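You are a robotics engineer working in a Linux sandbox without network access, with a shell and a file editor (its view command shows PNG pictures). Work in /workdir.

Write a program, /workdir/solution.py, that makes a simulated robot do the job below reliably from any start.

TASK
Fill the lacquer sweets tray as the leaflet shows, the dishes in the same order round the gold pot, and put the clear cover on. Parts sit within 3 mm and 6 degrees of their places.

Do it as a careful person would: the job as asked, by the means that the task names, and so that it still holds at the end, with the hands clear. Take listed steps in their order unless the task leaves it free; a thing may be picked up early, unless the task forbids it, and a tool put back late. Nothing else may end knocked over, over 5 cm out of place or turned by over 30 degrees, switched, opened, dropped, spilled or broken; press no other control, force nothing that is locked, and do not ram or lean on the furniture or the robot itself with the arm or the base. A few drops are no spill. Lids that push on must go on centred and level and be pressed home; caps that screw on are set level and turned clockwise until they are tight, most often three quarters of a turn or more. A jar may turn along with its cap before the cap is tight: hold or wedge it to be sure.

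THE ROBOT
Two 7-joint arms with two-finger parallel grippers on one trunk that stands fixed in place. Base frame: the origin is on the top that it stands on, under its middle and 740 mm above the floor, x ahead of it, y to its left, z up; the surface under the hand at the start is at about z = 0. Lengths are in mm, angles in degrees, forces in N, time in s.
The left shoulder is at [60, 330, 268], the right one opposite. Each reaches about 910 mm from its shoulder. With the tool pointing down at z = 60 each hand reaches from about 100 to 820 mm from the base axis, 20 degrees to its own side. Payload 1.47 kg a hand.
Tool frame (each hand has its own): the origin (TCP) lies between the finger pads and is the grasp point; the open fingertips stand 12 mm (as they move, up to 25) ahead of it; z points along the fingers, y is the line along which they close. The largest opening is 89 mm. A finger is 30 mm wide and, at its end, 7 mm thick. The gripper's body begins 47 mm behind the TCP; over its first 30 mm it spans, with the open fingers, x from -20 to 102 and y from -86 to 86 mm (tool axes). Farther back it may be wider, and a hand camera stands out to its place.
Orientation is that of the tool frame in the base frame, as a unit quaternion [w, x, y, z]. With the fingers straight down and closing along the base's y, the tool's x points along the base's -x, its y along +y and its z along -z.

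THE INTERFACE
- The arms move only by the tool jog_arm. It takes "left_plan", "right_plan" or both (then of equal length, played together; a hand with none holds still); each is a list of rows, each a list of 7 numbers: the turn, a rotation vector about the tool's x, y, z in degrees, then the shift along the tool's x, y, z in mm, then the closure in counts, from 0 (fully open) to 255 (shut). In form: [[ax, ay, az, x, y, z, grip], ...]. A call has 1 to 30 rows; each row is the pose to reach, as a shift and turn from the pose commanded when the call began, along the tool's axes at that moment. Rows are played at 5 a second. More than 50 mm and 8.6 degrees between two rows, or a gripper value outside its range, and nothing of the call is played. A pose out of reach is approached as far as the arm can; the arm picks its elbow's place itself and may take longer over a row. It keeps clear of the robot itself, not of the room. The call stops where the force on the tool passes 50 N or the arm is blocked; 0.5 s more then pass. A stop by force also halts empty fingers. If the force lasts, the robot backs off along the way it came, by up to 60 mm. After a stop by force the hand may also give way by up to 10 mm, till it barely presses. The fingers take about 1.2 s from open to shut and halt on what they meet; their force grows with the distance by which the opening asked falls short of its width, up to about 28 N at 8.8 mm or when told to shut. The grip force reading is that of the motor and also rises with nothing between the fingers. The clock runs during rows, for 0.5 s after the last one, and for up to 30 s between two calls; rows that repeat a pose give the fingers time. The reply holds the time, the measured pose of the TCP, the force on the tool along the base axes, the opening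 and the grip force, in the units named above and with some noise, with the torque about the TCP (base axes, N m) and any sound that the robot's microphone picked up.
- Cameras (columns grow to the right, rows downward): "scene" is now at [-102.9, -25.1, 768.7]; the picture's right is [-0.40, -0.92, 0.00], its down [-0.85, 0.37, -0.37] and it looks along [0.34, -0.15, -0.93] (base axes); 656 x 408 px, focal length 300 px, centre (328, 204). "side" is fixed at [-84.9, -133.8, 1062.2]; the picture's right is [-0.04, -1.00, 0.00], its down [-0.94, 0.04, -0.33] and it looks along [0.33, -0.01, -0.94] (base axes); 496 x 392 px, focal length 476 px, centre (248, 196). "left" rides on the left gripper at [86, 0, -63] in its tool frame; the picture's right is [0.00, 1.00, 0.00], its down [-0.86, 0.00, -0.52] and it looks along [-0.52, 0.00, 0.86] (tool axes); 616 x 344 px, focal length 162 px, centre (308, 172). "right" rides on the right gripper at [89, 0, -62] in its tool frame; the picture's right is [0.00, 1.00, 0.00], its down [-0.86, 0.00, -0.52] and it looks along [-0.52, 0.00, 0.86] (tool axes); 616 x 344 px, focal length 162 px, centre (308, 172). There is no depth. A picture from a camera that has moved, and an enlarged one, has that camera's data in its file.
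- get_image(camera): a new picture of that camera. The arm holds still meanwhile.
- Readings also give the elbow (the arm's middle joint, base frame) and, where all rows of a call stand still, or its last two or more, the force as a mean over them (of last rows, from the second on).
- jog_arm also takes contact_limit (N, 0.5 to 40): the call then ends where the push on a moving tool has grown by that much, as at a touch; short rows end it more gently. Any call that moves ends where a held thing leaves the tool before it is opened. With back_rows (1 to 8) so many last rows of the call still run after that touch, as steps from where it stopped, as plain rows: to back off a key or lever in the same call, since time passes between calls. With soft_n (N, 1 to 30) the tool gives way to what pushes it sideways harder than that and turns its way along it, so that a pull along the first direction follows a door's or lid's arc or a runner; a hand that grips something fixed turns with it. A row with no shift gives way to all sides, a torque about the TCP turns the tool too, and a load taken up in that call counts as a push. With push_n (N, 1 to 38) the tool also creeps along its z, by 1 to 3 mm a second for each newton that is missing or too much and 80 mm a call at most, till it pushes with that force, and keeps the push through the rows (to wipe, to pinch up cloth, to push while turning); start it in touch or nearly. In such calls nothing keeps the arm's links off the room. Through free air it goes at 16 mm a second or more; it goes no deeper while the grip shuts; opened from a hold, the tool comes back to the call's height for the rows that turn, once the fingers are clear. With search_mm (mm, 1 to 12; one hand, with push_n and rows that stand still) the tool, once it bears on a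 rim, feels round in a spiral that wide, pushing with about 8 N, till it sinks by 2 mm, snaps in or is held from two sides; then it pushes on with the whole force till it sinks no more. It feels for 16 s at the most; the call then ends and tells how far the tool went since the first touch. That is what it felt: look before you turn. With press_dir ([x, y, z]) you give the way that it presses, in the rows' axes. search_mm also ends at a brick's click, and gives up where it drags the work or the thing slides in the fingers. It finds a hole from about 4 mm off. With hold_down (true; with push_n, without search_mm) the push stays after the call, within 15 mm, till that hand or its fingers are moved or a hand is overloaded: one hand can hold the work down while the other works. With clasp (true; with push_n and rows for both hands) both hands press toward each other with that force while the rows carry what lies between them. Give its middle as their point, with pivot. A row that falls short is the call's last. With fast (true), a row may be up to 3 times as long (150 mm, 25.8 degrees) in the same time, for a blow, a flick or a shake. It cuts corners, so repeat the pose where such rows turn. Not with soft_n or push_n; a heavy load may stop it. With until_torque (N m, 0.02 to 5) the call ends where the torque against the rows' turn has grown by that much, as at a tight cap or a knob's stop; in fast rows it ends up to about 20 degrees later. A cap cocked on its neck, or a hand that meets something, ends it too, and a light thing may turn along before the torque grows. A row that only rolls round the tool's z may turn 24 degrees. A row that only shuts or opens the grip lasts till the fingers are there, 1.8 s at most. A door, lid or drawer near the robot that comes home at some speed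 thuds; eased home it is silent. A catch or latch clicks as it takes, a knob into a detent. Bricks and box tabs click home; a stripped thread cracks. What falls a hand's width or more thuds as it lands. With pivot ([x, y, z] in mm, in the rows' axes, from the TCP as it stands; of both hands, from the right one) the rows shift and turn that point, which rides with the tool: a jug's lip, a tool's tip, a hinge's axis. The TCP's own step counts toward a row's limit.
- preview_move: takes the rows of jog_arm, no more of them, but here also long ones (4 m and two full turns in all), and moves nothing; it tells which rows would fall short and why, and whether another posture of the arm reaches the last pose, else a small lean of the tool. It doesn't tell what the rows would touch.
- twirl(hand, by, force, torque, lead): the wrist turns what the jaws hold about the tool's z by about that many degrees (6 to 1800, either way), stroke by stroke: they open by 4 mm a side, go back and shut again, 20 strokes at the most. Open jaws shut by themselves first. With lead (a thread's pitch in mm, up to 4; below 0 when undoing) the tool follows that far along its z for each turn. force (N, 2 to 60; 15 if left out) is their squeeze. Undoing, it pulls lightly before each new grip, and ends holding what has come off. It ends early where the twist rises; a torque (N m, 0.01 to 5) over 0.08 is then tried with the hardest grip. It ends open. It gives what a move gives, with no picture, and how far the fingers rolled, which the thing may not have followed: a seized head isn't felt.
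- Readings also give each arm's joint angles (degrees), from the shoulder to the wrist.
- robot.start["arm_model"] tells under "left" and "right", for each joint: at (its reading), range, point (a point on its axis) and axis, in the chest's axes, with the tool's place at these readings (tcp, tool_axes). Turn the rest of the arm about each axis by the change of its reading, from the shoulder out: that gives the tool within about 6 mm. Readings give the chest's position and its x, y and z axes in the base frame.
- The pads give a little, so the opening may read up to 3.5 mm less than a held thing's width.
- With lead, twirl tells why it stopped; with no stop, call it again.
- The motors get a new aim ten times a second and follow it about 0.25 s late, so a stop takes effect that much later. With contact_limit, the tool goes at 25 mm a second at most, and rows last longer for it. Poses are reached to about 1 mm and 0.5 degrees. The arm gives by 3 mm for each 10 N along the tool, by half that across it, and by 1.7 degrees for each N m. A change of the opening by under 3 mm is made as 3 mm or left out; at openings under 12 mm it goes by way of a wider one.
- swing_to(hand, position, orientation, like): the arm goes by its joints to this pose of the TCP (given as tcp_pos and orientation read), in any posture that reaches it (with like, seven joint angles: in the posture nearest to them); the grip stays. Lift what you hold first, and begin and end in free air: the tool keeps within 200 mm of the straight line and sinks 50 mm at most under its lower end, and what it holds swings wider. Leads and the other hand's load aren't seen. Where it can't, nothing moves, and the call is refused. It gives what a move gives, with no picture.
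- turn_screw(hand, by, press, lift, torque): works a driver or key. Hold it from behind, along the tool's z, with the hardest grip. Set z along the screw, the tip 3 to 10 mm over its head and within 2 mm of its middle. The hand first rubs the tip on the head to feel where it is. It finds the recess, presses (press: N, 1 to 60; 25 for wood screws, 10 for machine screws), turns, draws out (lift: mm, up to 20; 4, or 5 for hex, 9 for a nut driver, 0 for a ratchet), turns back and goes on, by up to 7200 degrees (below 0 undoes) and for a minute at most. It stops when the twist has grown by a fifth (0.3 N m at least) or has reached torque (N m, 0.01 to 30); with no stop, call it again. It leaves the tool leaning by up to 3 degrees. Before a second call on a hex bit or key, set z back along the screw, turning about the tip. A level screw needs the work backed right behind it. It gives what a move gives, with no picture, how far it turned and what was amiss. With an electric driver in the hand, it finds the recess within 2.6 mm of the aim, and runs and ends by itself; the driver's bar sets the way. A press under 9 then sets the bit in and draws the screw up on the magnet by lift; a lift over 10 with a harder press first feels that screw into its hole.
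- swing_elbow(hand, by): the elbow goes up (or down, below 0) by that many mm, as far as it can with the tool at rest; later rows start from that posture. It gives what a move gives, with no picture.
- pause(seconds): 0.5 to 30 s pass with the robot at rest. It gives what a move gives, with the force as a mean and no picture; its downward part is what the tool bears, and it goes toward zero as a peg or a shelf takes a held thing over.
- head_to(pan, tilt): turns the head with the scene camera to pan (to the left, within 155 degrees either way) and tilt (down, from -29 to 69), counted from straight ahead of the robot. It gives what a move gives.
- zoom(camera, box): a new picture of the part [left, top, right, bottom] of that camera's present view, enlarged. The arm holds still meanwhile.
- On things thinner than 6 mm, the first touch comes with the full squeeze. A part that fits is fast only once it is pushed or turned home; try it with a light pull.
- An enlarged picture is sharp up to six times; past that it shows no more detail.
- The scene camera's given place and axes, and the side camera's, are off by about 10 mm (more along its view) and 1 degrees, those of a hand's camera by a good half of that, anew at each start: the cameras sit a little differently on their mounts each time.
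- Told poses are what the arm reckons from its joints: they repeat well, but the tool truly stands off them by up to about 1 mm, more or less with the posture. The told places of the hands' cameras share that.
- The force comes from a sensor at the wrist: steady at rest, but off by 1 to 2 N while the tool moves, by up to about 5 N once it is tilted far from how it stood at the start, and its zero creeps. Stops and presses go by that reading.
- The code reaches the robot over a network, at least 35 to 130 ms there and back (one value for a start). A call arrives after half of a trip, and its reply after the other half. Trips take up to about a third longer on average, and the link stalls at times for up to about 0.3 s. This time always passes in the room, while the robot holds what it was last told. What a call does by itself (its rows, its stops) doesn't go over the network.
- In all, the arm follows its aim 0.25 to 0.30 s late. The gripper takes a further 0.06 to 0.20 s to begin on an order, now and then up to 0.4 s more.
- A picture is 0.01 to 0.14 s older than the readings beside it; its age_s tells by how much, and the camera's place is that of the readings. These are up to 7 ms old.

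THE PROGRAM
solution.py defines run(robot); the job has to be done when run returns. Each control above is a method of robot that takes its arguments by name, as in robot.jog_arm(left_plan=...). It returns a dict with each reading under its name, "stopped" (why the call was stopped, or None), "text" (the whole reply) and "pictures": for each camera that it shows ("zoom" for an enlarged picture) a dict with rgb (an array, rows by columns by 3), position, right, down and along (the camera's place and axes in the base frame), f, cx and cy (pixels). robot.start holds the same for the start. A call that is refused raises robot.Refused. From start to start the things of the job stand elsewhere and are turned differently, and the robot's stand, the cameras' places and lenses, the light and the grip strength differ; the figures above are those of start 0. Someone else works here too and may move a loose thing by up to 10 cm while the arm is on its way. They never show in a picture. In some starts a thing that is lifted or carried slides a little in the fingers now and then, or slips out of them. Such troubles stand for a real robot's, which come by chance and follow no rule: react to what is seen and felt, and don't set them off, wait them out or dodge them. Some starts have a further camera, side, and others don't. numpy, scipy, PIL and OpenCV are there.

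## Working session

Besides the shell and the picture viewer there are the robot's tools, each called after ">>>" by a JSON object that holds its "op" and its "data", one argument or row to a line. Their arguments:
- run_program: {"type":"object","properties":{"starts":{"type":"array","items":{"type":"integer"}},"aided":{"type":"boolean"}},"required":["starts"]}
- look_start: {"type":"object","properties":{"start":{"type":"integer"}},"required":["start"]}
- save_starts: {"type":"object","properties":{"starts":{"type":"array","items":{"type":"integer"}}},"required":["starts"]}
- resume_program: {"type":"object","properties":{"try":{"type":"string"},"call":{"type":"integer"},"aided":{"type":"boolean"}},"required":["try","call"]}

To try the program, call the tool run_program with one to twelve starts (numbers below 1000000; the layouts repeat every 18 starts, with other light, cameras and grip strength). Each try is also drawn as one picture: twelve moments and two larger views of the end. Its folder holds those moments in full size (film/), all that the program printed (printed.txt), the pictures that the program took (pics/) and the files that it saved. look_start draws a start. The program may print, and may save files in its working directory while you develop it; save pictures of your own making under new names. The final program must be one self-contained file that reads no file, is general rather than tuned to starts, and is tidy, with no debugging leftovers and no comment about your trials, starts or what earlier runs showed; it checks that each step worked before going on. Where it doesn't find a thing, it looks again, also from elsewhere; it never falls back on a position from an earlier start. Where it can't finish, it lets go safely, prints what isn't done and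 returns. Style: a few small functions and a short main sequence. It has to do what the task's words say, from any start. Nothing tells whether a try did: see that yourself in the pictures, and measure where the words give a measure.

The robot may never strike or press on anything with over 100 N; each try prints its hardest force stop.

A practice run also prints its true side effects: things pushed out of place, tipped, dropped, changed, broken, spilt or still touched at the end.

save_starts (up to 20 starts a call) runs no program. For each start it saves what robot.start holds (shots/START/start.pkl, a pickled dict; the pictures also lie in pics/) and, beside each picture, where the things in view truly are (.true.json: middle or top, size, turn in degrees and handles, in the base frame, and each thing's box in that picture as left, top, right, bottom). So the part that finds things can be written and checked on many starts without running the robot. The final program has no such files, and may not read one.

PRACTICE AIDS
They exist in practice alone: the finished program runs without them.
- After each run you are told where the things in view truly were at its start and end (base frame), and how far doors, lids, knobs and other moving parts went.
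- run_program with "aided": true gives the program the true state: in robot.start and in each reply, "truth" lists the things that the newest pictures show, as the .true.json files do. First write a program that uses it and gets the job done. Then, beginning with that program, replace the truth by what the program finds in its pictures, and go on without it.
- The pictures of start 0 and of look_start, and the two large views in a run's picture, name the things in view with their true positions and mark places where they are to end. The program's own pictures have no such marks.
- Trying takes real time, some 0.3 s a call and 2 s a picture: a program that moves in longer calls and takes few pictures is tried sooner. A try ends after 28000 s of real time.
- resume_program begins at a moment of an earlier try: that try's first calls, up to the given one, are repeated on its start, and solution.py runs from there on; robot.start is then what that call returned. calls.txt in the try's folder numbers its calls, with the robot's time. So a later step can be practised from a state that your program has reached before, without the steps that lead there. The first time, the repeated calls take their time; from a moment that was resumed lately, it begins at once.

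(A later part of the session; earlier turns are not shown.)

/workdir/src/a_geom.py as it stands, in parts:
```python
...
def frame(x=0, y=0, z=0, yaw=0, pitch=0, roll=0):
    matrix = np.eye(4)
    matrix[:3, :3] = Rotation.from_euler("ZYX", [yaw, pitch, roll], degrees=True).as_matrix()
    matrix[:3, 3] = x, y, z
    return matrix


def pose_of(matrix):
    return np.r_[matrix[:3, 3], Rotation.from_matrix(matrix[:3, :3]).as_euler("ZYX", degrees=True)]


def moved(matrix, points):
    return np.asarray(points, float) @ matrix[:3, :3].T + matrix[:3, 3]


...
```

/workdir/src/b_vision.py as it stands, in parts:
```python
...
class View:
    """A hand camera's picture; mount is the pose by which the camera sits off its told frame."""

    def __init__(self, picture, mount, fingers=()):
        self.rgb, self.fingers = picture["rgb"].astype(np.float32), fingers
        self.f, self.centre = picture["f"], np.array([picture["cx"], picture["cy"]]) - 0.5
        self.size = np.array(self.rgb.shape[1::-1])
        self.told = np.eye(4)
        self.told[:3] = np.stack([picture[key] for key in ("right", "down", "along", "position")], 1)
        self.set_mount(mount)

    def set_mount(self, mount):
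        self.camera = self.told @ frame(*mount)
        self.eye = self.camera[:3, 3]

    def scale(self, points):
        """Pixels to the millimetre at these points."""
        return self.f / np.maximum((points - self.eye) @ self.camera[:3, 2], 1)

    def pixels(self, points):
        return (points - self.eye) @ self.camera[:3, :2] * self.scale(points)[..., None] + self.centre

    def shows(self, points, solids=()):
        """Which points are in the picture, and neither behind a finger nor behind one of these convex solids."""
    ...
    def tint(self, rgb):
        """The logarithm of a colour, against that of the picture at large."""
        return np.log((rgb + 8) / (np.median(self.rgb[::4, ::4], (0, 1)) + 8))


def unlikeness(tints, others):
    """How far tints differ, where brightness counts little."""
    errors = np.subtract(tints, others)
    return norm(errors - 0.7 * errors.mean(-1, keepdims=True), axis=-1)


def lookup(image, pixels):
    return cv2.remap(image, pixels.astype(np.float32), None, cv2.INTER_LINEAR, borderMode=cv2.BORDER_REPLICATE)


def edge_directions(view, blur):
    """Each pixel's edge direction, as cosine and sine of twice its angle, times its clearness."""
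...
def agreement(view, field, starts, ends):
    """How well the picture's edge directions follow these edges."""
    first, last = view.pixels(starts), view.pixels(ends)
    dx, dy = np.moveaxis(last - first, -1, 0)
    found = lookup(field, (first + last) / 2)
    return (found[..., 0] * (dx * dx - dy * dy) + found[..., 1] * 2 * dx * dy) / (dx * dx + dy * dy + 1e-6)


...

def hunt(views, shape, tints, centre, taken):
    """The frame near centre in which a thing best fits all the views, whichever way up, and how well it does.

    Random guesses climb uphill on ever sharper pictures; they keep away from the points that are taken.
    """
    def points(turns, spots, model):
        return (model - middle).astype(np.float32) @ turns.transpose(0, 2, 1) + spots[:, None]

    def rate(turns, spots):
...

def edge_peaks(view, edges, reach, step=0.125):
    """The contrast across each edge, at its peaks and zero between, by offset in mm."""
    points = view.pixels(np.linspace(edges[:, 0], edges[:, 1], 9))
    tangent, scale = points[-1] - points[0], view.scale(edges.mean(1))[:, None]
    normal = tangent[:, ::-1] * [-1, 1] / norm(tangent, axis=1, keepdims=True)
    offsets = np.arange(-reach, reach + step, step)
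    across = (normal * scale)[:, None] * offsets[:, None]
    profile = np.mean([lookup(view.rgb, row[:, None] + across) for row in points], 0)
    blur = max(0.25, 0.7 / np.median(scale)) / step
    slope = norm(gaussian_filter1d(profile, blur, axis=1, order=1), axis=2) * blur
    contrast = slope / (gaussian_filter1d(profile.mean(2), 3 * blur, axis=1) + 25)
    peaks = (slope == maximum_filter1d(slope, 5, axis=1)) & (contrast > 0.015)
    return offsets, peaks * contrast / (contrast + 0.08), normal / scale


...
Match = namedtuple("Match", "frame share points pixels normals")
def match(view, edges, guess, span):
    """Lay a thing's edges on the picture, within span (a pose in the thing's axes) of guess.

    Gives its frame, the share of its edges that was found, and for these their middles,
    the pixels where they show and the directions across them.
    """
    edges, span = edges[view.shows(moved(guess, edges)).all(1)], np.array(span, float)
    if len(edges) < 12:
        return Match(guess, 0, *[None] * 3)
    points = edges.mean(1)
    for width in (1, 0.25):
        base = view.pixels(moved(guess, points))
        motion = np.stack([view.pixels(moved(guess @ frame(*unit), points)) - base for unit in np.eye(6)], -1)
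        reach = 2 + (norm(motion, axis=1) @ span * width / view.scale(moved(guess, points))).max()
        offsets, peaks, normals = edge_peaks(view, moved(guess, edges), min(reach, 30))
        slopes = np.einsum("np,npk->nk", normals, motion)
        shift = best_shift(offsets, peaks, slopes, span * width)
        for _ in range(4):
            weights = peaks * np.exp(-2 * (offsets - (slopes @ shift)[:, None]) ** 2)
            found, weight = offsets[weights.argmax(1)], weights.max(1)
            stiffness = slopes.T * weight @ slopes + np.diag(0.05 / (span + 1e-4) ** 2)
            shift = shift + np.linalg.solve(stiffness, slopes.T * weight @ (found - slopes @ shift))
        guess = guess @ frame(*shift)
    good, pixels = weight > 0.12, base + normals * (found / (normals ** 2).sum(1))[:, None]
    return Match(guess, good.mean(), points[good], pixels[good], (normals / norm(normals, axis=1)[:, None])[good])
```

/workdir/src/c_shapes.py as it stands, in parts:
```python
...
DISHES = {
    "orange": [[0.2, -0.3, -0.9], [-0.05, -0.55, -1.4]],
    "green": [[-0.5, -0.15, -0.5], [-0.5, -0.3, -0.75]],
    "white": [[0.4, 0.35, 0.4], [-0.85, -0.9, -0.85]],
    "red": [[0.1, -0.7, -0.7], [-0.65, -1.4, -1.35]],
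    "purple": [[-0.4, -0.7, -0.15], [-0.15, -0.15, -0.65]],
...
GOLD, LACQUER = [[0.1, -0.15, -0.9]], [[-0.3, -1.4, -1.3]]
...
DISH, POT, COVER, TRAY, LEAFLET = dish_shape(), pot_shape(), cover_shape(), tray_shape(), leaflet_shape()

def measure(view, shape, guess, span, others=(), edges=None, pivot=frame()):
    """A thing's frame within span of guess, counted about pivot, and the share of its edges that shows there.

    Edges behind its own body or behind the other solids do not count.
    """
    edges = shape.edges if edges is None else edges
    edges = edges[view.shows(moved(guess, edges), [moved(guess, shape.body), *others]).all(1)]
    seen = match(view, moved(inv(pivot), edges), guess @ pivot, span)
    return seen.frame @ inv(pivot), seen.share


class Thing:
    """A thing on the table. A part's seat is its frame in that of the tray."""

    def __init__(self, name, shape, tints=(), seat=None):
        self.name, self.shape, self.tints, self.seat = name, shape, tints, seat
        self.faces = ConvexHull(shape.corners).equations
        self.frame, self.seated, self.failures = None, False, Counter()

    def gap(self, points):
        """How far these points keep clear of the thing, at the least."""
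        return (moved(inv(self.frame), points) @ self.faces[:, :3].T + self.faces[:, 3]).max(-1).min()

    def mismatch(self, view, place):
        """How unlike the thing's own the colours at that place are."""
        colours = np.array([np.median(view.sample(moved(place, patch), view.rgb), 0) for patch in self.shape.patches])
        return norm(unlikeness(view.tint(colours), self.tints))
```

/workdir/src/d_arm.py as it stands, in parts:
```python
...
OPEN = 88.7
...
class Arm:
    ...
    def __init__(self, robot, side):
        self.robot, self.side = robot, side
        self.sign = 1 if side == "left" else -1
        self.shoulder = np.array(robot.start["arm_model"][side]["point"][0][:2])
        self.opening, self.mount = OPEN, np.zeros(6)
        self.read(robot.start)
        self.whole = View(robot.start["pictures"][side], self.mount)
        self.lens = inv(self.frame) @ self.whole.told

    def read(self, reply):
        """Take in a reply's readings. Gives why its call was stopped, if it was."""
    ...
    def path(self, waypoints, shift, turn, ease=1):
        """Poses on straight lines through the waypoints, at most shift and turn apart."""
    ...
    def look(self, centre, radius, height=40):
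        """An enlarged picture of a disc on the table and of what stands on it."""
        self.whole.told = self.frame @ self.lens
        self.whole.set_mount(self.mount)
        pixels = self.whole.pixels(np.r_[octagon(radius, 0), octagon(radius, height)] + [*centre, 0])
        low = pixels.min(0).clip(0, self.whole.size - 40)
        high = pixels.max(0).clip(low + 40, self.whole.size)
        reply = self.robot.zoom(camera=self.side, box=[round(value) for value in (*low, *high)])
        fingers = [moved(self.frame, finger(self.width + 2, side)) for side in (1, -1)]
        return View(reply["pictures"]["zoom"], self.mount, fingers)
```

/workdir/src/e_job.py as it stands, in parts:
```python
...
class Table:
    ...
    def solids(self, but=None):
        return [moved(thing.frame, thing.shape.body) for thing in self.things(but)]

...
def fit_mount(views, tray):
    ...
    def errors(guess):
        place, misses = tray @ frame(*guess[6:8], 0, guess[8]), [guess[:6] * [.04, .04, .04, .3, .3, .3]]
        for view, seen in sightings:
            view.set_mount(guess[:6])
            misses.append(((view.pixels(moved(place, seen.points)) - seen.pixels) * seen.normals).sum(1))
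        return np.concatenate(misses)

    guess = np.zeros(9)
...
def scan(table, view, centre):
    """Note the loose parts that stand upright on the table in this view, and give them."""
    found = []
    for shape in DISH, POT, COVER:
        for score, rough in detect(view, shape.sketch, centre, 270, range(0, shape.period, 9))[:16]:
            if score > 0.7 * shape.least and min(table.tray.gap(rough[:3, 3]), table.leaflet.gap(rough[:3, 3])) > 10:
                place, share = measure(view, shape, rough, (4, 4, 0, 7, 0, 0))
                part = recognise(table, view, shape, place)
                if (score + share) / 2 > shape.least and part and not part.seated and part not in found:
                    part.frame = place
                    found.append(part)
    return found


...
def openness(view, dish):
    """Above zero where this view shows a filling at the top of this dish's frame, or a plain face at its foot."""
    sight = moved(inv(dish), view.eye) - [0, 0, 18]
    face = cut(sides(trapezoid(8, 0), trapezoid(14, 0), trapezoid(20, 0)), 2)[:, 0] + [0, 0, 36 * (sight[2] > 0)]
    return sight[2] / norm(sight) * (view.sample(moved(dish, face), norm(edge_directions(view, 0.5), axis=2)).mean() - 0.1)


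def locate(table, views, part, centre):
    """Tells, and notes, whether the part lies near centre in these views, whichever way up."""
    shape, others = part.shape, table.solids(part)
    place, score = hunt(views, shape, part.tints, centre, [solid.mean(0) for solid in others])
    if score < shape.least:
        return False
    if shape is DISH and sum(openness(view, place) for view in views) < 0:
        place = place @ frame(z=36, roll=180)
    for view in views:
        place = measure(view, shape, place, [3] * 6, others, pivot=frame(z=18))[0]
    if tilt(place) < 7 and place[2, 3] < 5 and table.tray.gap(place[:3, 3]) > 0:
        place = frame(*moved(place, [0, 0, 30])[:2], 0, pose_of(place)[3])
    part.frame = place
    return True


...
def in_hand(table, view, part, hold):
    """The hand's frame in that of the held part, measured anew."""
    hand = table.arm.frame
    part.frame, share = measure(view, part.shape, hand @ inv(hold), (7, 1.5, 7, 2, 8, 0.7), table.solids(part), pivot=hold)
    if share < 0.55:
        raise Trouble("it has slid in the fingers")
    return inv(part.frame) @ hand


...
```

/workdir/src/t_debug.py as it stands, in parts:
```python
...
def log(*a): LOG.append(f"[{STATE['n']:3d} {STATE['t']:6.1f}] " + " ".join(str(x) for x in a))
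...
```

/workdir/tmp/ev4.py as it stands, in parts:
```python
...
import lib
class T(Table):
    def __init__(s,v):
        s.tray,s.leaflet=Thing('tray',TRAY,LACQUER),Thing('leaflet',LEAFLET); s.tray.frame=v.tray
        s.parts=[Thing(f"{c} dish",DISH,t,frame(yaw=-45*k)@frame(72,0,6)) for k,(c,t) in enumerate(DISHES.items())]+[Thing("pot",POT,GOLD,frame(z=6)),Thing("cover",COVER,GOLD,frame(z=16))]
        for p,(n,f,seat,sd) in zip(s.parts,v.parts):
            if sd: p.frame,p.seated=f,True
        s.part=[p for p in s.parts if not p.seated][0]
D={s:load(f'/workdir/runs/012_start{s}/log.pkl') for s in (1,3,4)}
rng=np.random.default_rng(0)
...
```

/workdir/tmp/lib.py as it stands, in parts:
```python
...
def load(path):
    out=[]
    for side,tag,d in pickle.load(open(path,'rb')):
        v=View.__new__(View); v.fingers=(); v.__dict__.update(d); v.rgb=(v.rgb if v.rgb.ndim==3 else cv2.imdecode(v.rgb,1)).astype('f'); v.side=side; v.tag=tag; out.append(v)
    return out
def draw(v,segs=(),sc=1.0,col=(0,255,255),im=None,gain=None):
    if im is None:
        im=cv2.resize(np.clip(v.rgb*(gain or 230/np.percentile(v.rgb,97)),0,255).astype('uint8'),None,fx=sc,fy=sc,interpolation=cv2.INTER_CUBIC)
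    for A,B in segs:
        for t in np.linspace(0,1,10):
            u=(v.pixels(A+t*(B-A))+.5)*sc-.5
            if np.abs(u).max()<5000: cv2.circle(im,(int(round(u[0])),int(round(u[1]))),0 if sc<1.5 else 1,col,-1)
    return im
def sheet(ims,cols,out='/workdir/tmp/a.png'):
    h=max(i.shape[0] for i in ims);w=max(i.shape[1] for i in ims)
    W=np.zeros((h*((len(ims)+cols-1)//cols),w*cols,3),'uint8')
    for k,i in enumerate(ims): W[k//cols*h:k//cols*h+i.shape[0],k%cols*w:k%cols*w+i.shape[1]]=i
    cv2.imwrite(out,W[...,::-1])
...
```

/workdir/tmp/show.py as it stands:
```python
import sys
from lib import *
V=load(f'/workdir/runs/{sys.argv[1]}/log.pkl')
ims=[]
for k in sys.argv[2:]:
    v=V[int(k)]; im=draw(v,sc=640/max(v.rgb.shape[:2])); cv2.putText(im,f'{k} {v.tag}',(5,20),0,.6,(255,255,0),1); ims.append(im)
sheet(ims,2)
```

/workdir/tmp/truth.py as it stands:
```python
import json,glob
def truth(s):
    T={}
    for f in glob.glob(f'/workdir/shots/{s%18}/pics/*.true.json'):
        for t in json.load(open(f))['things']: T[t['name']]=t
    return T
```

>>> {"op": "run_program", "data": {
  "starts": [2,4]
}}

```text
start 2: the program ran to its end; ended at 1109 s after 598 calls; force stops 0; side effects: none; picture: runs/016_start2/film.png
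truly, at the start (base frame, mm): lacquer sweets tray middle [384.0, -268.0, 13.0], turned -91.0 degrees; red date dish middle [276.0, 98.0, 18.0], turned 39.0 degrees; white melon seed dish middle [399.0, 116.0, 18.0], turned -66.0 degrees; green pumpkin seed dish middle [493.0, 28.0, 18.0], turned -179.0 degrees; orange kumquat dish middle [250.0, -30.0, 18.0], turned 173.0 degrees; blue lotus seed dish middle [457.0, -65.0, 18.0], turned -3.0 degrees; pink peanut dish middle [90.0, -159.0, 18.0], turned 20.0 degrees; yellow walnut dish middle [140.0, -30.0, 18.0], turned 82.0 degrees; purple raisin dish middle [357.0, -52.0, 18.0], turned -92.0 degrees; gold candy pot middle [535.0, 193.0, 28.0], turned 114.0 degrees; clear cover middle [312.0, -593.0, 37.0], turned -76.0 degrees; leaflet middle [611.0, -261.0, 133.0], turned -89.0 degrees; battery candle middle [380.0, 235.0, 37.0], turned 90.0 degrees; brass thumb nut middle [260.0, 255.0, 9.0], turned 90.0 degrees
truly, at the end (base frame, mm): lacquer sweets tray middle [385.0, -259.0, 13.0], turned -91.0 degrees; red date dish middle [434.0, -312.0, 24.0], turned -46.0 degrees; white melon seed dish middle [456.0, -260.0, 24.0], turned 0.0 degrees; green pumpkin seed dish middle [436.0, -210.0, 24.0], turned 44.0 degrees; orange kumquat dish middle [385.0, -187.0, 24.0], turned 89.0 degrees; blue lotus seed dish middle [457.0, -65.0, 18.0], turned -3.0 degrees; pink peanut dish middle [90.0, -159.0, 18.0], turned 20.0 degrees; yellow walnut dish middle [140.0, -30.0, 18.0], turned 82.0 degrees; purple raisin dish middle [357.0, -52.0, 18.0], turned -92.0 degrees; gold candy pot middle [535.0, 193.0, 28.0], turned 114.0 degrees; clear cover middle [312.0, -593.0, 37.0], turned -76.0 degrees; lantern base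 middle [330.0, 600.0, 76.0], turned -90.0 degrees; brass thumb nut middle [260.0, 450.0, 9.0], turned 90.0 degrees; leaflet middle [614.0, 580.0, 133.0], turned -90.0 degrees; brass thumb nut middle [260.0, 385.0, 9.0], turned 90.0 degrees; lantern roof middle [405.0, 380.0, 30.0], turned -95.0 degrees
The orange dish: it does not show in its seat. Looking for it again.
The orange dish: it does not show in its seat. Looking for it again.
The orange dish: it does not show in its seat. Looking for it again.
The orange dish: it does not show in its seat. Looking for it again.
The orange dish: it does not show in its seat. Looking for it again.
The orange dish: it is not between the fingers. Looking for it again.
The orange dish: it does not show in its seat. Looking for it again.
The green dish: it does not show in its seat. Looking for it again.
The white dish: it does not show in its seat. Looking for it again.
The red dish: the right arm did not get to its goal: stopped in row 8 (right hand): the held thing left the tool; the commanded pose is now the measured one. Looking for it again.
The red dish: it does not show in its seat. Looking for it again.
The red dish: it is not between the fingers. Looking for it again.
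The red dish: it is not between the fingers. Looking for it again.
The red dish: no arm can take it. Looking for it again.
The red dish: it does not go into its seat. Looking for it again.
The red dish: it does not show in its seat. Looking for it again.
The red dish: no arm can take it. Looking for it again.
The red dish: it is not between the fingers. Looking for it again.
Not in place: red dish, purple dish, yellow dish, pink dish, blue dish, pot, cover (the red dish does not get into the tray)
sim 1109.3 calls 598 cpu 59 relays 0

start 4: the program ran to its end; ended at 895 s after 467 calls; force stops 0; side effects: none; picture: runs/016_start4/film.png
truly, at the start (base frame, mm): lacquer sweets tray middle [267.0, -108.0, 13.0], turned -150.0 degrees; red date dish middle [68.0, 118.0, 18.0], turned 165.0 degrees; white melon seed dish middle [165.0, 280.0, 18.0], turned -28.0 degrees; green pumpkin seed dish middle [468.0, 268.0, 18.0], turned -169.0 degrees; orange kumquat dish middle [253.0, 104.0, 18.0], turned 12.0 degrees; blue lotus seed dish middle [446.0, 129.0, 18.0], turned -10.0 degrees; pink peanut dish middle [341.0, 143.0, 18.0], turned 178.0 degrees; yellow walnut dish middle [306.0, 365.0, 18.0], turned -83.0 degrees; purple raisin dish middle [360.0, 274.0, 18.0], turned -84.0 degrees; gold candy pot middle [611.0, 361.0, 28.0], turned -162.0 degrees; clear cover middle [437.0, -435.0, 37.0], turned -61.0 degrees; leaflet middle [608.0, -20.0, 133.0], turned -87.0 degrees; battery candle middle [380.0, 435.0, 37.0], turned 90.0 degrees; brass thumb nut middle [260.0, 455.0, 9.0], turned 90.0 degrees
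truly, at the end (base frame, mm): lacquer sweets tray middle [268.0, -108.0, 13.0], turned -150.0 degrees; red date dish middle [337.0, -128.0, 24.0], turned -15.0 degrees; white melon seed dish middle [331.0, -73.0, 24.0], turned 30.0 degrees; green pumpkin seed dish middle [287.0, -39.0, 24.0], turned 75.0 degrees; orange kumquat dish middle [233.0, -46.0, 24.0], turned 120.0 degrees; blue lotus seed dish middle [199.0, -89.0, 24.0], turned 164.0 degrees; pink peanut dish middle [206.0, -144.0, 24.0], turned -150.0 degrees; yellow walnut dish middle [249.0, -178.0, 24.0], turned -105.0 degrees; purple raisin dish middle [303.0, -171.0, 24.0], turned -60.0 degrees; gold candy pot middle [268.0, -109.0, 34.0], turned 165.0 degrees; clear cover middle [269.0, -108.0, 53.0], turned -15.0 degrees; brass thumb nut middle [260.0, 650.0, 9.0], turned 90.0 degrees; brass thumb nut middle [260.0, 585.0, 9.0], turned 90.0 degrees; lantern roof middle [405.0, 580.0, 30.0], turned -95.0 degrees; brass thumb nut middle [260.0, 520.0, 9.0], turned 90.0 degrees; battery candle middle [380.0, 435.0, 37.0], turned 90.0 degrees
The orange dish: it does not show in its seat. Looking for it again.
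The green dish: it does not show in its seat. Looking for it again.
The white dish: it is not between the fingers. Looking for it again.
The red dish: it does not show in its seat. Looking for it again.
The purple dish: it does not show in its seat. Looking for it again.
The purple dish: it does not go into its seat. Looking for it again.
solution.py:47: RuntimeWarning: invalid value encountered in arccos
  return np.degrees(np.arccos(min(1, matrix[2, 2])))
The pink dish: it does not show in its seat. Looking for it again.
sim 895.3 calls 467 cpu 25 relays 1
```

```bash
cd /workdir && grep -E "match (in_seat|see_tray)|SEAT|hunt|FALLEN|TROUBLE" runs/016_start2/log.txt | sed 's/  */ /g' | cut -c1-190 | head -50
```

```text
[ 58 133.8] match see_tray 64 share 0.81 at [ 383.8 -267.6 -0. 88.7 -0. -0. ] shift [-0.2 0.3 -0. 0.2 -0. -0. ]
[ 60 134.7] match see_tray 61 share 0.82 at [ 383.8 -267.5 -0. 88.7 -0. 0. ] shift [ 0.1 -0. -0. 0. -0. 0. ]
[ 65 142.6] match see_tray 81 share 0.8 at [ 384.1 -267.7 -0. 88.8 -0. -0. ] shift [-0.1 -0.3 -0. 0.1 -0. -0. ]
[ 66 142.6] match in_seat 32 share 1.0 at [ 386.1 -195.3 6.1 88.7 -0.1 0.7] shift [ 0.4 -0.5 0.1 -0.1 -0.1 0.7]
[ 66 142.6] SEAT orange dish False
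[ 66 142.6] TROUBLE in move it does not show in its seat
[ 69 148.0] match in_seat 33 share 0.97 at [ 388.8 -195.5 4.8 88.2 1.1 -2.5] shift [ 0.3 -3.2 -1.2 -0.6 1.1 -2.5]
[ 69 148.0] SEAT orange dish False
[ 72 152.2] match in_seat 33 share 0.97 at [ 385.5 -195.6 4.9 89.1 1.6 1.3] shift [ 0.1 0.1 -1.1 0.3 1.6 1.3]
[ 72 152.2] SEAT orange dish False
[ 75 156.6] match in_seat 33 share 0.85 at [ 386.2 -195.5 7.7 89. 1.2 1.4] shift [ 0.3 -0.6 1.7 0.2 1.2 1.4]
[ 75 156.6] SEAT orange dish True
[ 78 161.0] match in_seat 33 share 1.0 at [ 388.1 -195.4 4.4 88.9 -1.2 -0.3] shift [ 0.4 -2.5 -1.6 0.1 -1.2 -0.3]
[ 78 161.0] SEAT orange dish False
[ 78 161.0] hunt [ 386.4 -195.8 42.3 86.4 -17.1 180. ] tilt 163 score 0.8 open [-0.6, -0.59, -0.54, -0.52]
[ 78 161.0] FALLEN True orange dish [ 391.5 -184.1 9.5 91.6 -18.8 -6.6] tilt 20
[ 97 205.4] match see_tray 64 share 0.98 at [ 383.8 -267. -0. 88.5 -0. 0. ] shift [ 0.7 0.3 -0. -0.4 -0. 0. ]
[ 99 206.6] match see_tray 59 share 0.92 at [ 384. -267.3 -0. 88.4 -0. 0. ] shift [-0.3 -0.2 -0. -0. -0. 0. ]
[101 207.5] match see_tray 60 share 0.97 at [ 383.9 -267.1 -0. 88.4 -0. 0. ] shift [ 0.2 0.2 -0. 0. -0. 0. ]
[106 215.7] match see_tray 88 share 0.86 at [ 383.9 -266.8 -0. 88.4 -0. 0. ] shift [ 0.3 -0. -0. -0.1 -0. 0. ]
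[107 215.7] match in_seat 32 share 1.0 at [ 386.9 -195.4 4.9 87.7 0.5 -0.9] shift [-0.5 -1. -1.1 -0.7 0.5 -0.9]
[107 215.7] SEAT orange dish False
[107 215.7] TROUBLE in move it does not show in its seat
[110 218.5] match in_seat 32 share 1.0 at [ 386.2 -194.6 5.5 87.9 -1.1 -0.5] shift [ 0.2 -0.3 -0.5 -0.4 -1.1 -0.5]
[110 218.5] SEAT orange dish False
[113 222.9] match in_seat 33 share 1.0 at [ 386.2 -196.4 6.2 87.4 1.4 -0.6] shift [-1.6 -0.3 0.2 -1. 1.4 -0.6]
[113 222.9] SEAT orange dish False
[116 227.3] match in_seat 33 share 1.0 at [ 385.8 -196.9 6.4 88.2 2.8 0.7] shift [-2.1 0.1 0.4 -0.2 2.8 0.7]
[116 227.3] SEAT orange dish False
[119 231.7] match in_seat 32 share 1.0 at [ 385.8 -194.8 5.9 87.6 -0.8 0.6] shift [ 0. 0.1 -0.1 -0.8 -0.8 0.6]
[119 231.7] SEAT orange dish False
[119 231.7] hunt [ 386.4 -202.6 8.2 86.2 14. -2.2] tilt 14 score 0.79 open [0.63, 0.57, 0.53, 0.56]
[119 231.7] FALLEN True orange dish [ 384.7 -194.9 6.1 87.7 0.4 3.2] tilt 3
[131 255.1] match see_tray 64 share 0.84 at [ 384.1 -266.8 -0. 88.6 -0. 0. ] shift [-0. -0.2 -0. 0.2 -0. 0. ]
[133 256.1] match see_tray 62 share 0.89 at [ 383.7 -266.6 -0. 88.5 -0. 0. ] shift [ 0.2 0.5 -0. -0. -0. -0. ]
[138 263.4] match see_tray 80 share 0.82 at [ 384. -267.3 -0. 88.6 -0. 0. ] shift [-0.6 -0.4 -0. 0.1 -0. -0. ]
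[139 263.4] match in_seat 32 share 1.0 at [ 385.7 -194.8 5.5 88.1 -0.5 0.6] shift [ 0.5 0.1 -0.5 -0.5 -0.5 0.6]
[139 263.4] SEAT orange dish False
[139 263.4] TROUBLE in move it does not show in its seat
[143 271.5] match in_seat 32 share 1.0 at [ 386.7 -194.4 5.1 88.4 -1. -0.9] shift [ 0.9 -1. -0.9 -0.2 -1. -0.9]
[143 271.5] SEAT orange dish False
[146 275.9] match in_seat 33 share 1.0 at [ 386.4 -195.7 5.8 87.9 1.2 -0.7] shift [-0.3 -0.7 -0.2 -0.8 1.2 -0.7]
[146 275.9] SEAT orange dish False
[149 280.1] match in_seat 33 share 1.0 at [ 384.4 -195.6 5. 88.9 1.3 2.8] shift [-0.3 1.4 -1. 0.2 1.3 2.8]
[149 280.1] SEAT orange dish False
[152 284.5] match in_seat 32 share 1.0 at [ 385.7 -194.7 5.7 88. -1.3 0.6] shift [ 0.6 0.1 -0.3 -0.6 -1.3 0.6]
[152 284.5] SEAT orange dish True
[152 284.5] hunt [ 388.5 -199.2 9.3 88. 8.5 -4.2] tilt 9 score 0.79 open [0.61, 0.61, 0.54, 0.59]
[152 284.5] FALLEN True orange dish [ 387.2 -193.8 11.8 88.6 -3.1 -3.1] tilt 4
[164 309.9] match see_tray 73 share 0.92 at [ 384. -264.9 -0. 88.4 -0. 0. ] shift [ 2.4 0.1 -0. -0.2 -0. 0. ]
```

```bash
cd /workdir/tmp && cat > c1.py <<'E'
from lib import *
for r in '016_start2','016_start4':
    V=load(f'/workdir/runs/{r}/log.pkl')
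    for side in 'left','right':
        print(r,side,[(v.tag[:6],*np.median(v.rgb[::4,::4],(0,1)).astype(int)) for v in V if v.side==side and v.tag in('find_tray','search','approach','free_places','find_leaflet')][:14])
        print('   seat',[(*np.median(v.rgb[::4,::4],(0,1)).astype(int),) for v in V if v.side==side and v.tag=='in_seat'][:6])
E
python3 c1.py; python3 - <<'E'
import sys; sys.path.insert(0,'/workdir/tmp')
from lib import *
V=load('/workdir/runs/016_start2/log.pkl'); print([(k,v.tag[:7]) for k,v in enumerate(V)][12:30])
E
python3 show.py 016_start2 17 18 19 20
```

```text
016_start2 left [('find_t', 130, 122, 112), ('find_l', 131, 118, 112), ('search', 154, 149, 145), ('search', 135, 125, 118), ('approa', 86, 30, 27), ('approa', 81, 29, 27), ('approa', 76, 26, 22), ('free_p', 140, 132, 126), ('free_p', 145, 137, 131)]
   seat [(87, 30, 25), (97, 37, 30), (89, 56, 45), (99, 63, 52), (105, 83, 61), (85, 31, 29)]
016_start2 right [('find_t', 98, 99, 94), ('search', 85, 85, 80), ('approa', 113, 115, 112), ('approa', 76, 56, 45), ('approa', 67, 23, 20), ('approa', 73, 26, 23), ('approa', 73, 38, 35), ('approa', 71, 51, 42), ('approa', 73, 62, 50), ('approa', 111, 120, 122), ('approa', 135, 144, 148), ('approa', 123, 132, 137), ('approa', 113, 119, 121), ('approa', 64, 40, 36)]
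   seat [(72, 28, 27), (73, 58, 43), (70, 31, 31), (96, 87, 83), (70, 24, 20), (63, 21, 18)]
016_start4 left [('find_t', 80, 77, 67), ('find_l', 95, 87, 78), ('search', 93, 91, 83), ('search', 101, 101, 95), ('approa', 88, 81, 73), ('approa', 79, 80, 76), ('free_p', 92, 89, 77), ('approa', 94, 94, 86), ('approa', 86, 85, 79), ('approa', 46, 31, 25), ('approa', 92, 91, 85), ('approa', 96, 92, 85), ('approa', 88, 87, 83)]
   seat [(61, 30, 20), (69, 62, 59), (63, 48, 42), (71, 50, 38), (72, 41, 22), (68, 39, 25)]
016_start4 right [('find_t', 95, 94, 85), ('search', 93, 90, 82), ('approa', 84, 88, 88), ('approa', 62, 62, 60), ('approa', 70, 71, 70), ('approa', 77, 78, 78), ('approa', 95, 93, 82)]
   seat [(93, 76, 65), (75, 57, 50), (63, 34, 21), (85, 76, 50), (50, 30, 25), (66, 61, 48)]
[(12, 'search'), (13, 'search'), (14, 'approac'), (15, 'pick'), (16, 'line_up'), (17, 'line_up'), (18, 'move'), (19, 'in_seat'), (20, 'find_ag'), (21, 'in_seat'), (22, 'find_ag'), (23, 'in_seat'), (24, 'find_ag'), (25, 'in_seat'), (26, 'find_ag'), (27, 'in_seat'), (28, 'approac'), (29, 'approac')]
```

View /workdir/tmp/a.png

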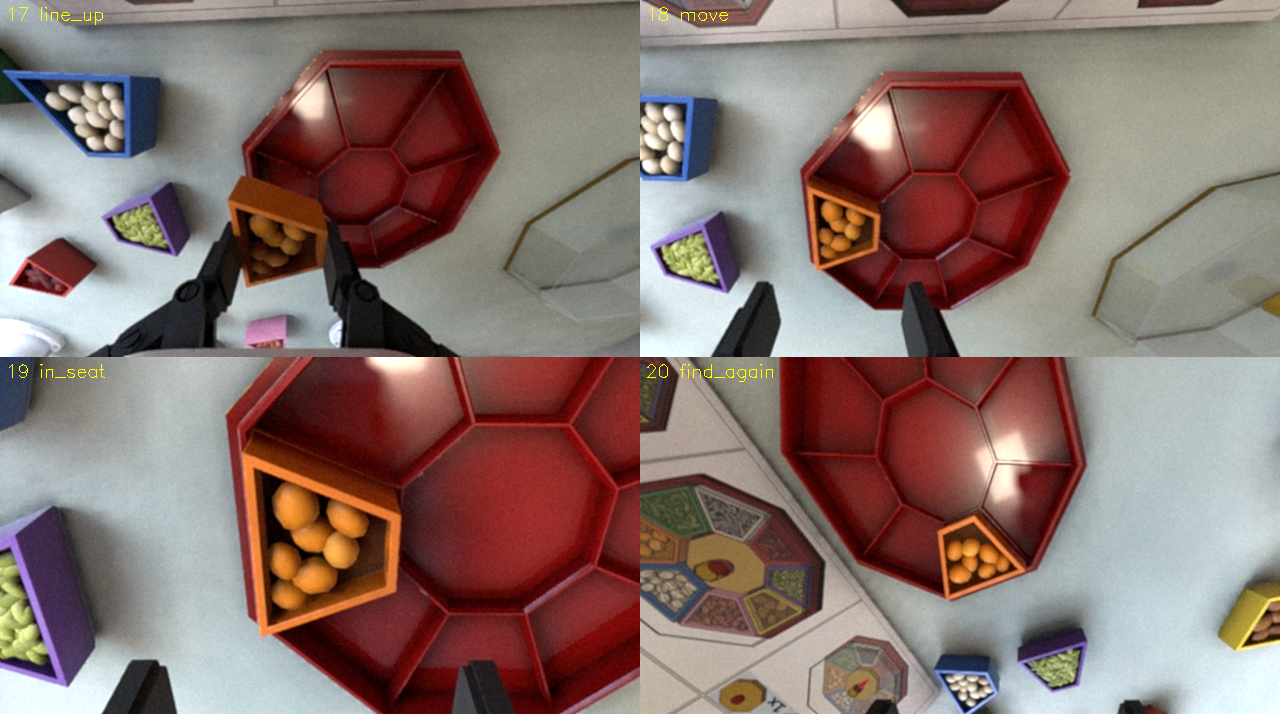

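```bash
cd /workdir && python3 - <<'E'
p='src/a_geom.py'; s=open(p).read()
s=s.replace("np.arccos(min(1, matrix[2, 2]))","np.arccos(matrix[2, 2].clip(-1, 1))")
open(p,'w').write(s)

p='src/b_vision.py'; s=open(p).read()
s=s.replace('''    """A hand camera's picture; mount is the pose by which the camera sits off its told frame."""

    def __init__(self, picture, mount, fingers=()):
        self.rgb, self.fingers = picture["rgb"].astype(np.float32), fingers
''','''    """A hand camera's picture. The camera sits off its told frame by mount, and sees the table's top as ground."""

    def __init__(self, picture, mount, fingers=(), ground=None):
        self.rgb, self.fingers, self.ground = picture["rgb"].astype(np.float32), fingers, ground
''')
s=s.replace('''against that of the picture at large."""
        return np.log((rgb + 8) / (np.median(self.rgb[::4, ::4], (0, 1)) + 8))''','''against that of the table's top."""
        return np.log((rgb + 8) / (self.ground + 8))''')
a=s.index("def hunt("); b=s.index("def edge_peaks")
s=s[:a]+s[b:]
s+='''

def misses(view, seen, place):
    """By how many pixels the matched edges miss the picture's, if the thing has that frame."""
    return ((view.pixels(moved(place, seen.points)) - seen.pixels) * seen.normals).sum(1)
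'''
s=s.replace("return Match(guess, 0, *[None] * 3)","return Match(guess, 0, np.zeros((0, 3)), np.zeros((0, 2)), np.zeros((0, 2)))")
open(p,'w').write(s)

p='src/c_shapes.py'; s=open(p).read()
a=s.index("def measure("); b=s.index("class Thing")
s=s[:a]+'''def measure(view, shape, guess, span, others=(), edges=None, pivot=frame()):
    """Match a shape within span of guess, counted about pivot. Edges behind its body or the other solids do not count."""
    edges = shape.edges if edges is None else edges
    edges = edges[view.shows(moved(guess, edges), [moved(guess, shape.body), *others]).all(1)]
    seen = match(view, moved(inv(pivot), edges), guess @ pivot, span)
    return seen._replace(frame=seen.frame @ inv(pivot), points=moved(pivot, seen.points))


def triangulate(views, shape, guess, others):
    """The frame near guess that fits the shape's edges in all the views."""
    def errors(shift):
        return np.concatenate([0.1 * shift, *[misses(view, seen, guess @ frame(*shift)) for view, seen in sightings]])

    for span in 6, 3, 1.5:
        sightings = [(view, measure(view, shape, guess, [span] * 6, others, pivot=frame(z=25))) for view in views]
        guess = guess @ frame(*least_squares(errors, np.zeros(6), loss="cauchy", f_scale=0.7).x)
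    return guess


def hunt(views, shape, tints, centre, taken):
    """The rough frame near centre in which a shape best fits all the views, whichever way up, and how well it does.

    Random guesses, each a turn and a spot for the shape's middle, climb uphill on ever sharper
    pictures. They keep above the table, and away from the points that are taken.
    """
    def points(turns, spots, model):
        return (model - middle) @ turns.transpose(0, 2, 1) + spots[:, None]

    def rate(turns, spots):
        spots[:, 2] -= points(turns, spots, shape.corners)[..., 2].min(1).clip(None, 0)
        starts, ends, inner = (points(turns, spots, model) for model in (*shape.lines.swapaxes(0, 1), core))
        score = 0
        for view, field, colour in zip(views, fields, colours):
            eyes = np.einsum("ni,nij->nj", view.eye - spots, turns) + middle
            shown = (eyes @ faces[:, :3].T + faces[:, 3] > 0) @ on_face.T | ~on_face.any(1)
            score += (agreement(view, field, starts, ends) * shown).mean(1) + 0.25 * lookup(colour, view.pixels(inner)).mean(1)
        return score / len(views) * (norm(spots[:, None] - taken, axis=2).min(1) > 25)

    random, middle, faces = np.random.default_rng(), shape.body.mean(0), ConvexHull(shape.body).equations
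    on_face = np.abs(shape.lines.mean(1) @ faces[:, :3].T + faces[:, 3]) < 0.1
    core = middle + 0.6 * (shape.body[::len(shape.body) // 8] - middle)
    colours = [np.exp(-6 * unlikeness(view.tint(view.rgb)[:, :, None], tints).min(-1) ** 2) for view in views]
    angles = random.uniform(size=(30000, 3)) ** [1, 2, 1] * [360, 180, 360]
    turns = Rotation.from_euler("ZYZ", angles, degrees=True).as_matrix()
    spots = random.uniform([*centre - 150, -60], [*centre + 150, middle[2] + 50], angles.shape)
    for blur, count in (5, 1500), (4, 500), (3, 150), (2, 40), (1, 10):
        fields = [edge_directions(view, blur * view.scale(np.r_[centre, 0])) for view in views]
        best, brood = np.argsort(-rate(turns, spots))[:count], 6000 // count
        for _ in range(8):
            steps = random.normal(size=(count * brood, 6)) * blur * 20 ** random.uniform(-0.5, 0.8, (count * brood, 1))
            steps[::brood] = 0
            turns = Rotation.from_rotvec(steps[:, :3], degrees=True).as_matrix() @ turns[best.repeat(brood)]
            spots = spots[best.repeat(brood)] + 0.4 * steps[:, 3:]
            scores = rate(turns, spots)
            best = scores.reshape(count, brood).argmax(1) + brood * np.arange(count)
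        turns, spots, scores = turns[best], spots[best], scores[best]
    place = frame(*spots[scores.argmax()])
    place[:3, :3] = turns[scores.argmax()]
    return place @ frame(*-middle), scores.max()


'''+s[b:]
open(p,'w').write(s)

p='src/d_arm.py'; s=open(p).read()
s=s.replace('''        """An enlarged picture of a disc on the table and of what stands on it."""''','''        """An enlarged picture of a disc on the table and of what stands on it. A wide one tells the table's colour."""''')
s=s.replace('''        reply = self.robot.zoom(camera=self.side, box=[round(value) for value in (*low, *high)])
''','''        picture = self.robot.zoom(camera=self.side, box=[round(value) for value in (*low, *high)])["pictures"]["zoom"]
        if radius > 200:
            self.ground = np.median(picture["rgb"], (0, 1))
''')
s=s.replace('return View(reply["pictures"]["zoom"], self.mount, fingers)','return View(picture, self.mount, fingers, self.ground)')
s=s.replace("self.opening, self.mount = OPEN, np.zeros(6)","self.opening, self.mount, self.ground = OPEN, np.zeros(6), None")
open(p,'w').write(s)

p='src/e_job.py'; s=open(p).read()
s=s.replace('''        place, misses = tray @ frame(*guess[6:8], 0, guess[8]), [guess[:6] * [.04, .04, .04, .3, .3, .3]]
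        for view, seen in sightings:
            view.set_mount(guess[:6])
            misses.append(((view.pixels(moved(place, seen.points)) - seen.pixels) * seen.normals).sum(1))
        return np.concatenate(misses)
''','''        place, terms = tray @ frame(*guess[6:8], 0, guess[8]), [guess[:6] * [.04, .04, .04, .3, .3, .3]]
        for view, seen in sightings:
            view.set_mount(guess[:6])
            terms.append(misses(view, seen, place))
        return np.concatenate(terms)
''')
s=s.replace("place, share = measure(","place, share, *_ = measure(").replace("part.frame, share = measure(","part.frame, share, *_ = measure(")
s=s.replace('''    for view in views:
        place = measure(view, shape, place, [3] * 6, others, pivot=frame(z=18))[0]
''','''    place = triangulate(views, shape, place, others)
''')
open(p,'w').write(s)
p='tmp/lib.py'; s=open(p).read()
s=s.replace("out.append(v)\n    return out","out.append(v)\n    g={}\n    for v in out:\n        if v.tag in('find_tray','search'): g[v.side]=np.median(v.rgb,(0,1))\n        if getattr(v,'ground',None) is None: v.ground=g.get(v.side)\n    return out")
s+='''
class T(Table):
    def __init__(s,v):
        s.tray,s.leaflet=Thing('tray',TRAY,LACQUER),Thing('leaflet',LEAFLET); s.tray.frame=v.tray; s.centre=v.tray[:2,3]
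        s.parts=[Thing(f"{c} dish",DISH,t,frame(yaw=-45*k)@frame(72,0,6)) for k,(c,t) in enumerate(DISHES.items())]+[Thing("pot",POT,GOLD,frame(z=6)),Thing("cover",COVER,GOLD,frame(z=16))]
        for p,(n,f,seat,sd) in zip(s.parts,v.parts): p.frame,p.seated=f,sd
        s.part=([p for p in s.parts if not p.seated]+[None])[0]
'''
open(p,'w').write(s)
E
sh build.sh t_debug.py; cd tmp; cat > h2.py <<'E'
from lib import *
run=sys.argv[1]; V=load(f'/workdir/runs/{run}/log.pkl')
ks=[k for k,v in enumerate(V) if v.tag=='find_again']
ims=[]
for i in range(0,len(ks),4):
    vs=[V[k] for k in ks[i:i+4]]; t=T(vs[0]); p=t.part; c=np.mean([moved(v.camera,[0,0,1])[:2] for v in vs],0)
    # centre of the views
    pts=[]
    for v in vs:
        d=v.camera[:3,:3]@np.r_[(v.size/2-v.centre)/v.f,1]; pts.append((v.eye-d*v.eye[2]/d[2])[:2])
    c=np.mean(pts,0); others=t.solids(p); t0=time.time()
    pl,sc=hunt(vs,p.shape,p.tints,c,[s.mean(0) for s in others]); op=sum(openness(v,pl) for v in vs)
    if op<0 and p.shape is DISH: pl=pl@frame(z=36,roll=180)
    tr=triangulate(vs,p.shape,pl,others)
    print(ks[i],p.name[:6],round(sc,2),'open',round(abs(op),2),'hunt',pose_of(pl).round(),'tri',pose_of(tr).round(1),round(time.time()-t0,1))
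    if str(ks[i]) in sys.argv[2:]:
      for v in vs:
        im=draw(v,moved(tr,p.shape.edges),sc=3); c=((v.pixels(moved(tr,[0,0,18]))+.5)*3).astype(int); ims.append(im[max(0,c[1]-170):c[1]+170,max(0,c[0]-170):c[0]+170])
if ims: sheet(ims,4)
E
python3 h2.py 016_start2; python3 h2.py 016_start4
```

```text
1132 ../solution.py
20 orange 0.74 open 2.34 hunt [ 387. -196.    7.   90.    1.   -1.] tri [ 386.6 -195.     6.4   88.8   -0.8    0.4] 3.1
36 orange 0.71 open 2.32 hunt [ 390. -198.    7.   86.    5.   -7.] tri [ 386.1 -195.4    5.4   87.8    0.2   -0. ] 3.1
50 orange 0.71 open 2.33 hunt [ 390. -198.    8.   87.    6.   -7.] tri [ 386.1 -195.1    5.4   88.2    0.2    0.1] 3.2
64 orange 0.7 open 2.33 hunt [ 386. -193.    4.   88.   -5.   -1.] tri [ 385.1 -193.2    5.7   88.1    0.5    0.9] 3.2
79 orange 0.75 open 2.37 hunt [ 386. -193.    6.   90.    0.   -0.] tri [ 386.7 -193.7    6.3   88.4    0.8   -0.3] 3.1
88 orange 0.73 open 2.4 hunt [ 390. -189.    4.   89.   -5.   -3.] tri [ 387.  -190.     6.2   89.2    2.     0.4] 3.2
103 orange 0.74 open 2.32 hunt [ 386. -190.    8.   91.    3.   -2.] tri [ 386.2 -187.6    7.1   89.3   -2.3   -0.3] 3.2
117 green  0.72 open 1.82 hunt [ 440. -216.    9.   45.    0.  -13.] tri [ 435.6 -212.8    6.4   43.7    1.    -0.5] 3.2
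131 white  0.83 open 1.8 hunt [ 461. -260.   10.    0.   -9.    4.] tri [ 459.3 -262.6    9.6   -0.1   -5.6   -0.2] 3.3
141 red di 0.78 open 2.15 hunt [300.  36.   0.  37.   0.  -0.] tri [300.4  36.9   2.7  36.8  -0.7   0.1] 3.3
151 red di 0.69 open 2.09 hunt [ 434. -304.    8.  -45.   12.    1.] tri [ 437.3 -308.8    6.8  -45.1    1.1    0.3] 3.2
160 red di 0.7 open 2.02 hunt [ 432. -305.   11.  -42.   13.    2.] tri [ 434.1 -311.3    6.3  -46.     0.5    0.1] 3.1
169 red di 0.7 open 2.06 hunt [ 432. -305.    8.  -42.   12.    2.] tri [ 433.2 -310.6    8.3  -45.8    5.    -0.2] 3.2
178 red di 0.5 open 0.74 hunt [ 336. -195.   18.  132.   -6.  -34.] tri [ 337.9 -193.5   17.1  134.6   -6.3  -39.4] 3.3
194 red di 0.63 open 1.89 hunt [ 436. -307.    4.  -45.    4.   -2.] tri [ 438.2 -306.6    7.   -45.9    1.3    0.1] 3.1
208 red di 0.69 open 2.13 hunt [ 433. -305.    6.  -43.    9.   -0.] tri [ 434.7 -306.5    8.4  -46.3    5.6   -0.1] 3.2
217 red di 0.51 open 1.0 hunt [ 333. -194.    3.  133.   -7.    0.] tri [ 334.1 -203.1   -8.2  133.6    1.9   10.9] 3.3
227 red di 0.67 open 1.92 hunt [ 436. -312.    4.  -48.   -1.   -6.] tri [ 434.1 -310.9    6.2  -46.3    1.1   -0.3] 3.0
20 orange 0.7 open 1.96 hunt [234. -47.   6. 121.   3.  -3.] tri [233.3 -46.6   6.6 119.6   0.2   0.1] 3.1
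34 green  0.74 open 1.86 hunt [287. -40.   8.  74.   1.  -0.] tri [287.4 -39.9   6.5  74.6   0.1  -0.2] 3.2
45 white  0.68 open 1.6 hunt [425.  14.   0. 180.  -0.  -0.] tri [425.1  14.5   0.2 179.9  -0.1   0.1] 3.2
54 white  0.73 open 1.64 hunt [ 359.   61.    0. -179.   -0.   -0.] tri [ 358.4   60.9    0.1 -179.1   -0.9    0.1] 3.3
70 red di 0.68 open 2.04 hunt [ 342. -129.    5.  -15.   -7.   -6.] tri [ 337.  -128.4    6.9  -15.3    0.8    0. ] 3.2
84 purple 0.75 open 1.92 hunt [ 305. -169.    9.  -59.    3.    5.] tri [ 304.1 -171.4    6.8  -60.2   -0.    -0.1] 3.1
100 purple 0.76 open 1.94 hunt [ 303. -169.    9.  -59.    3.    4.] tri [ 303.  -171.7    6.8  -60.1   -0.     0.1] 3.2
120 pink d 0.69 open 2.08 hunt [ 207. -145.    4. -150.    2.   -4.] tri [ 207.  -144.5    6.5 -150.5    0.9    0.1] 3.2
```

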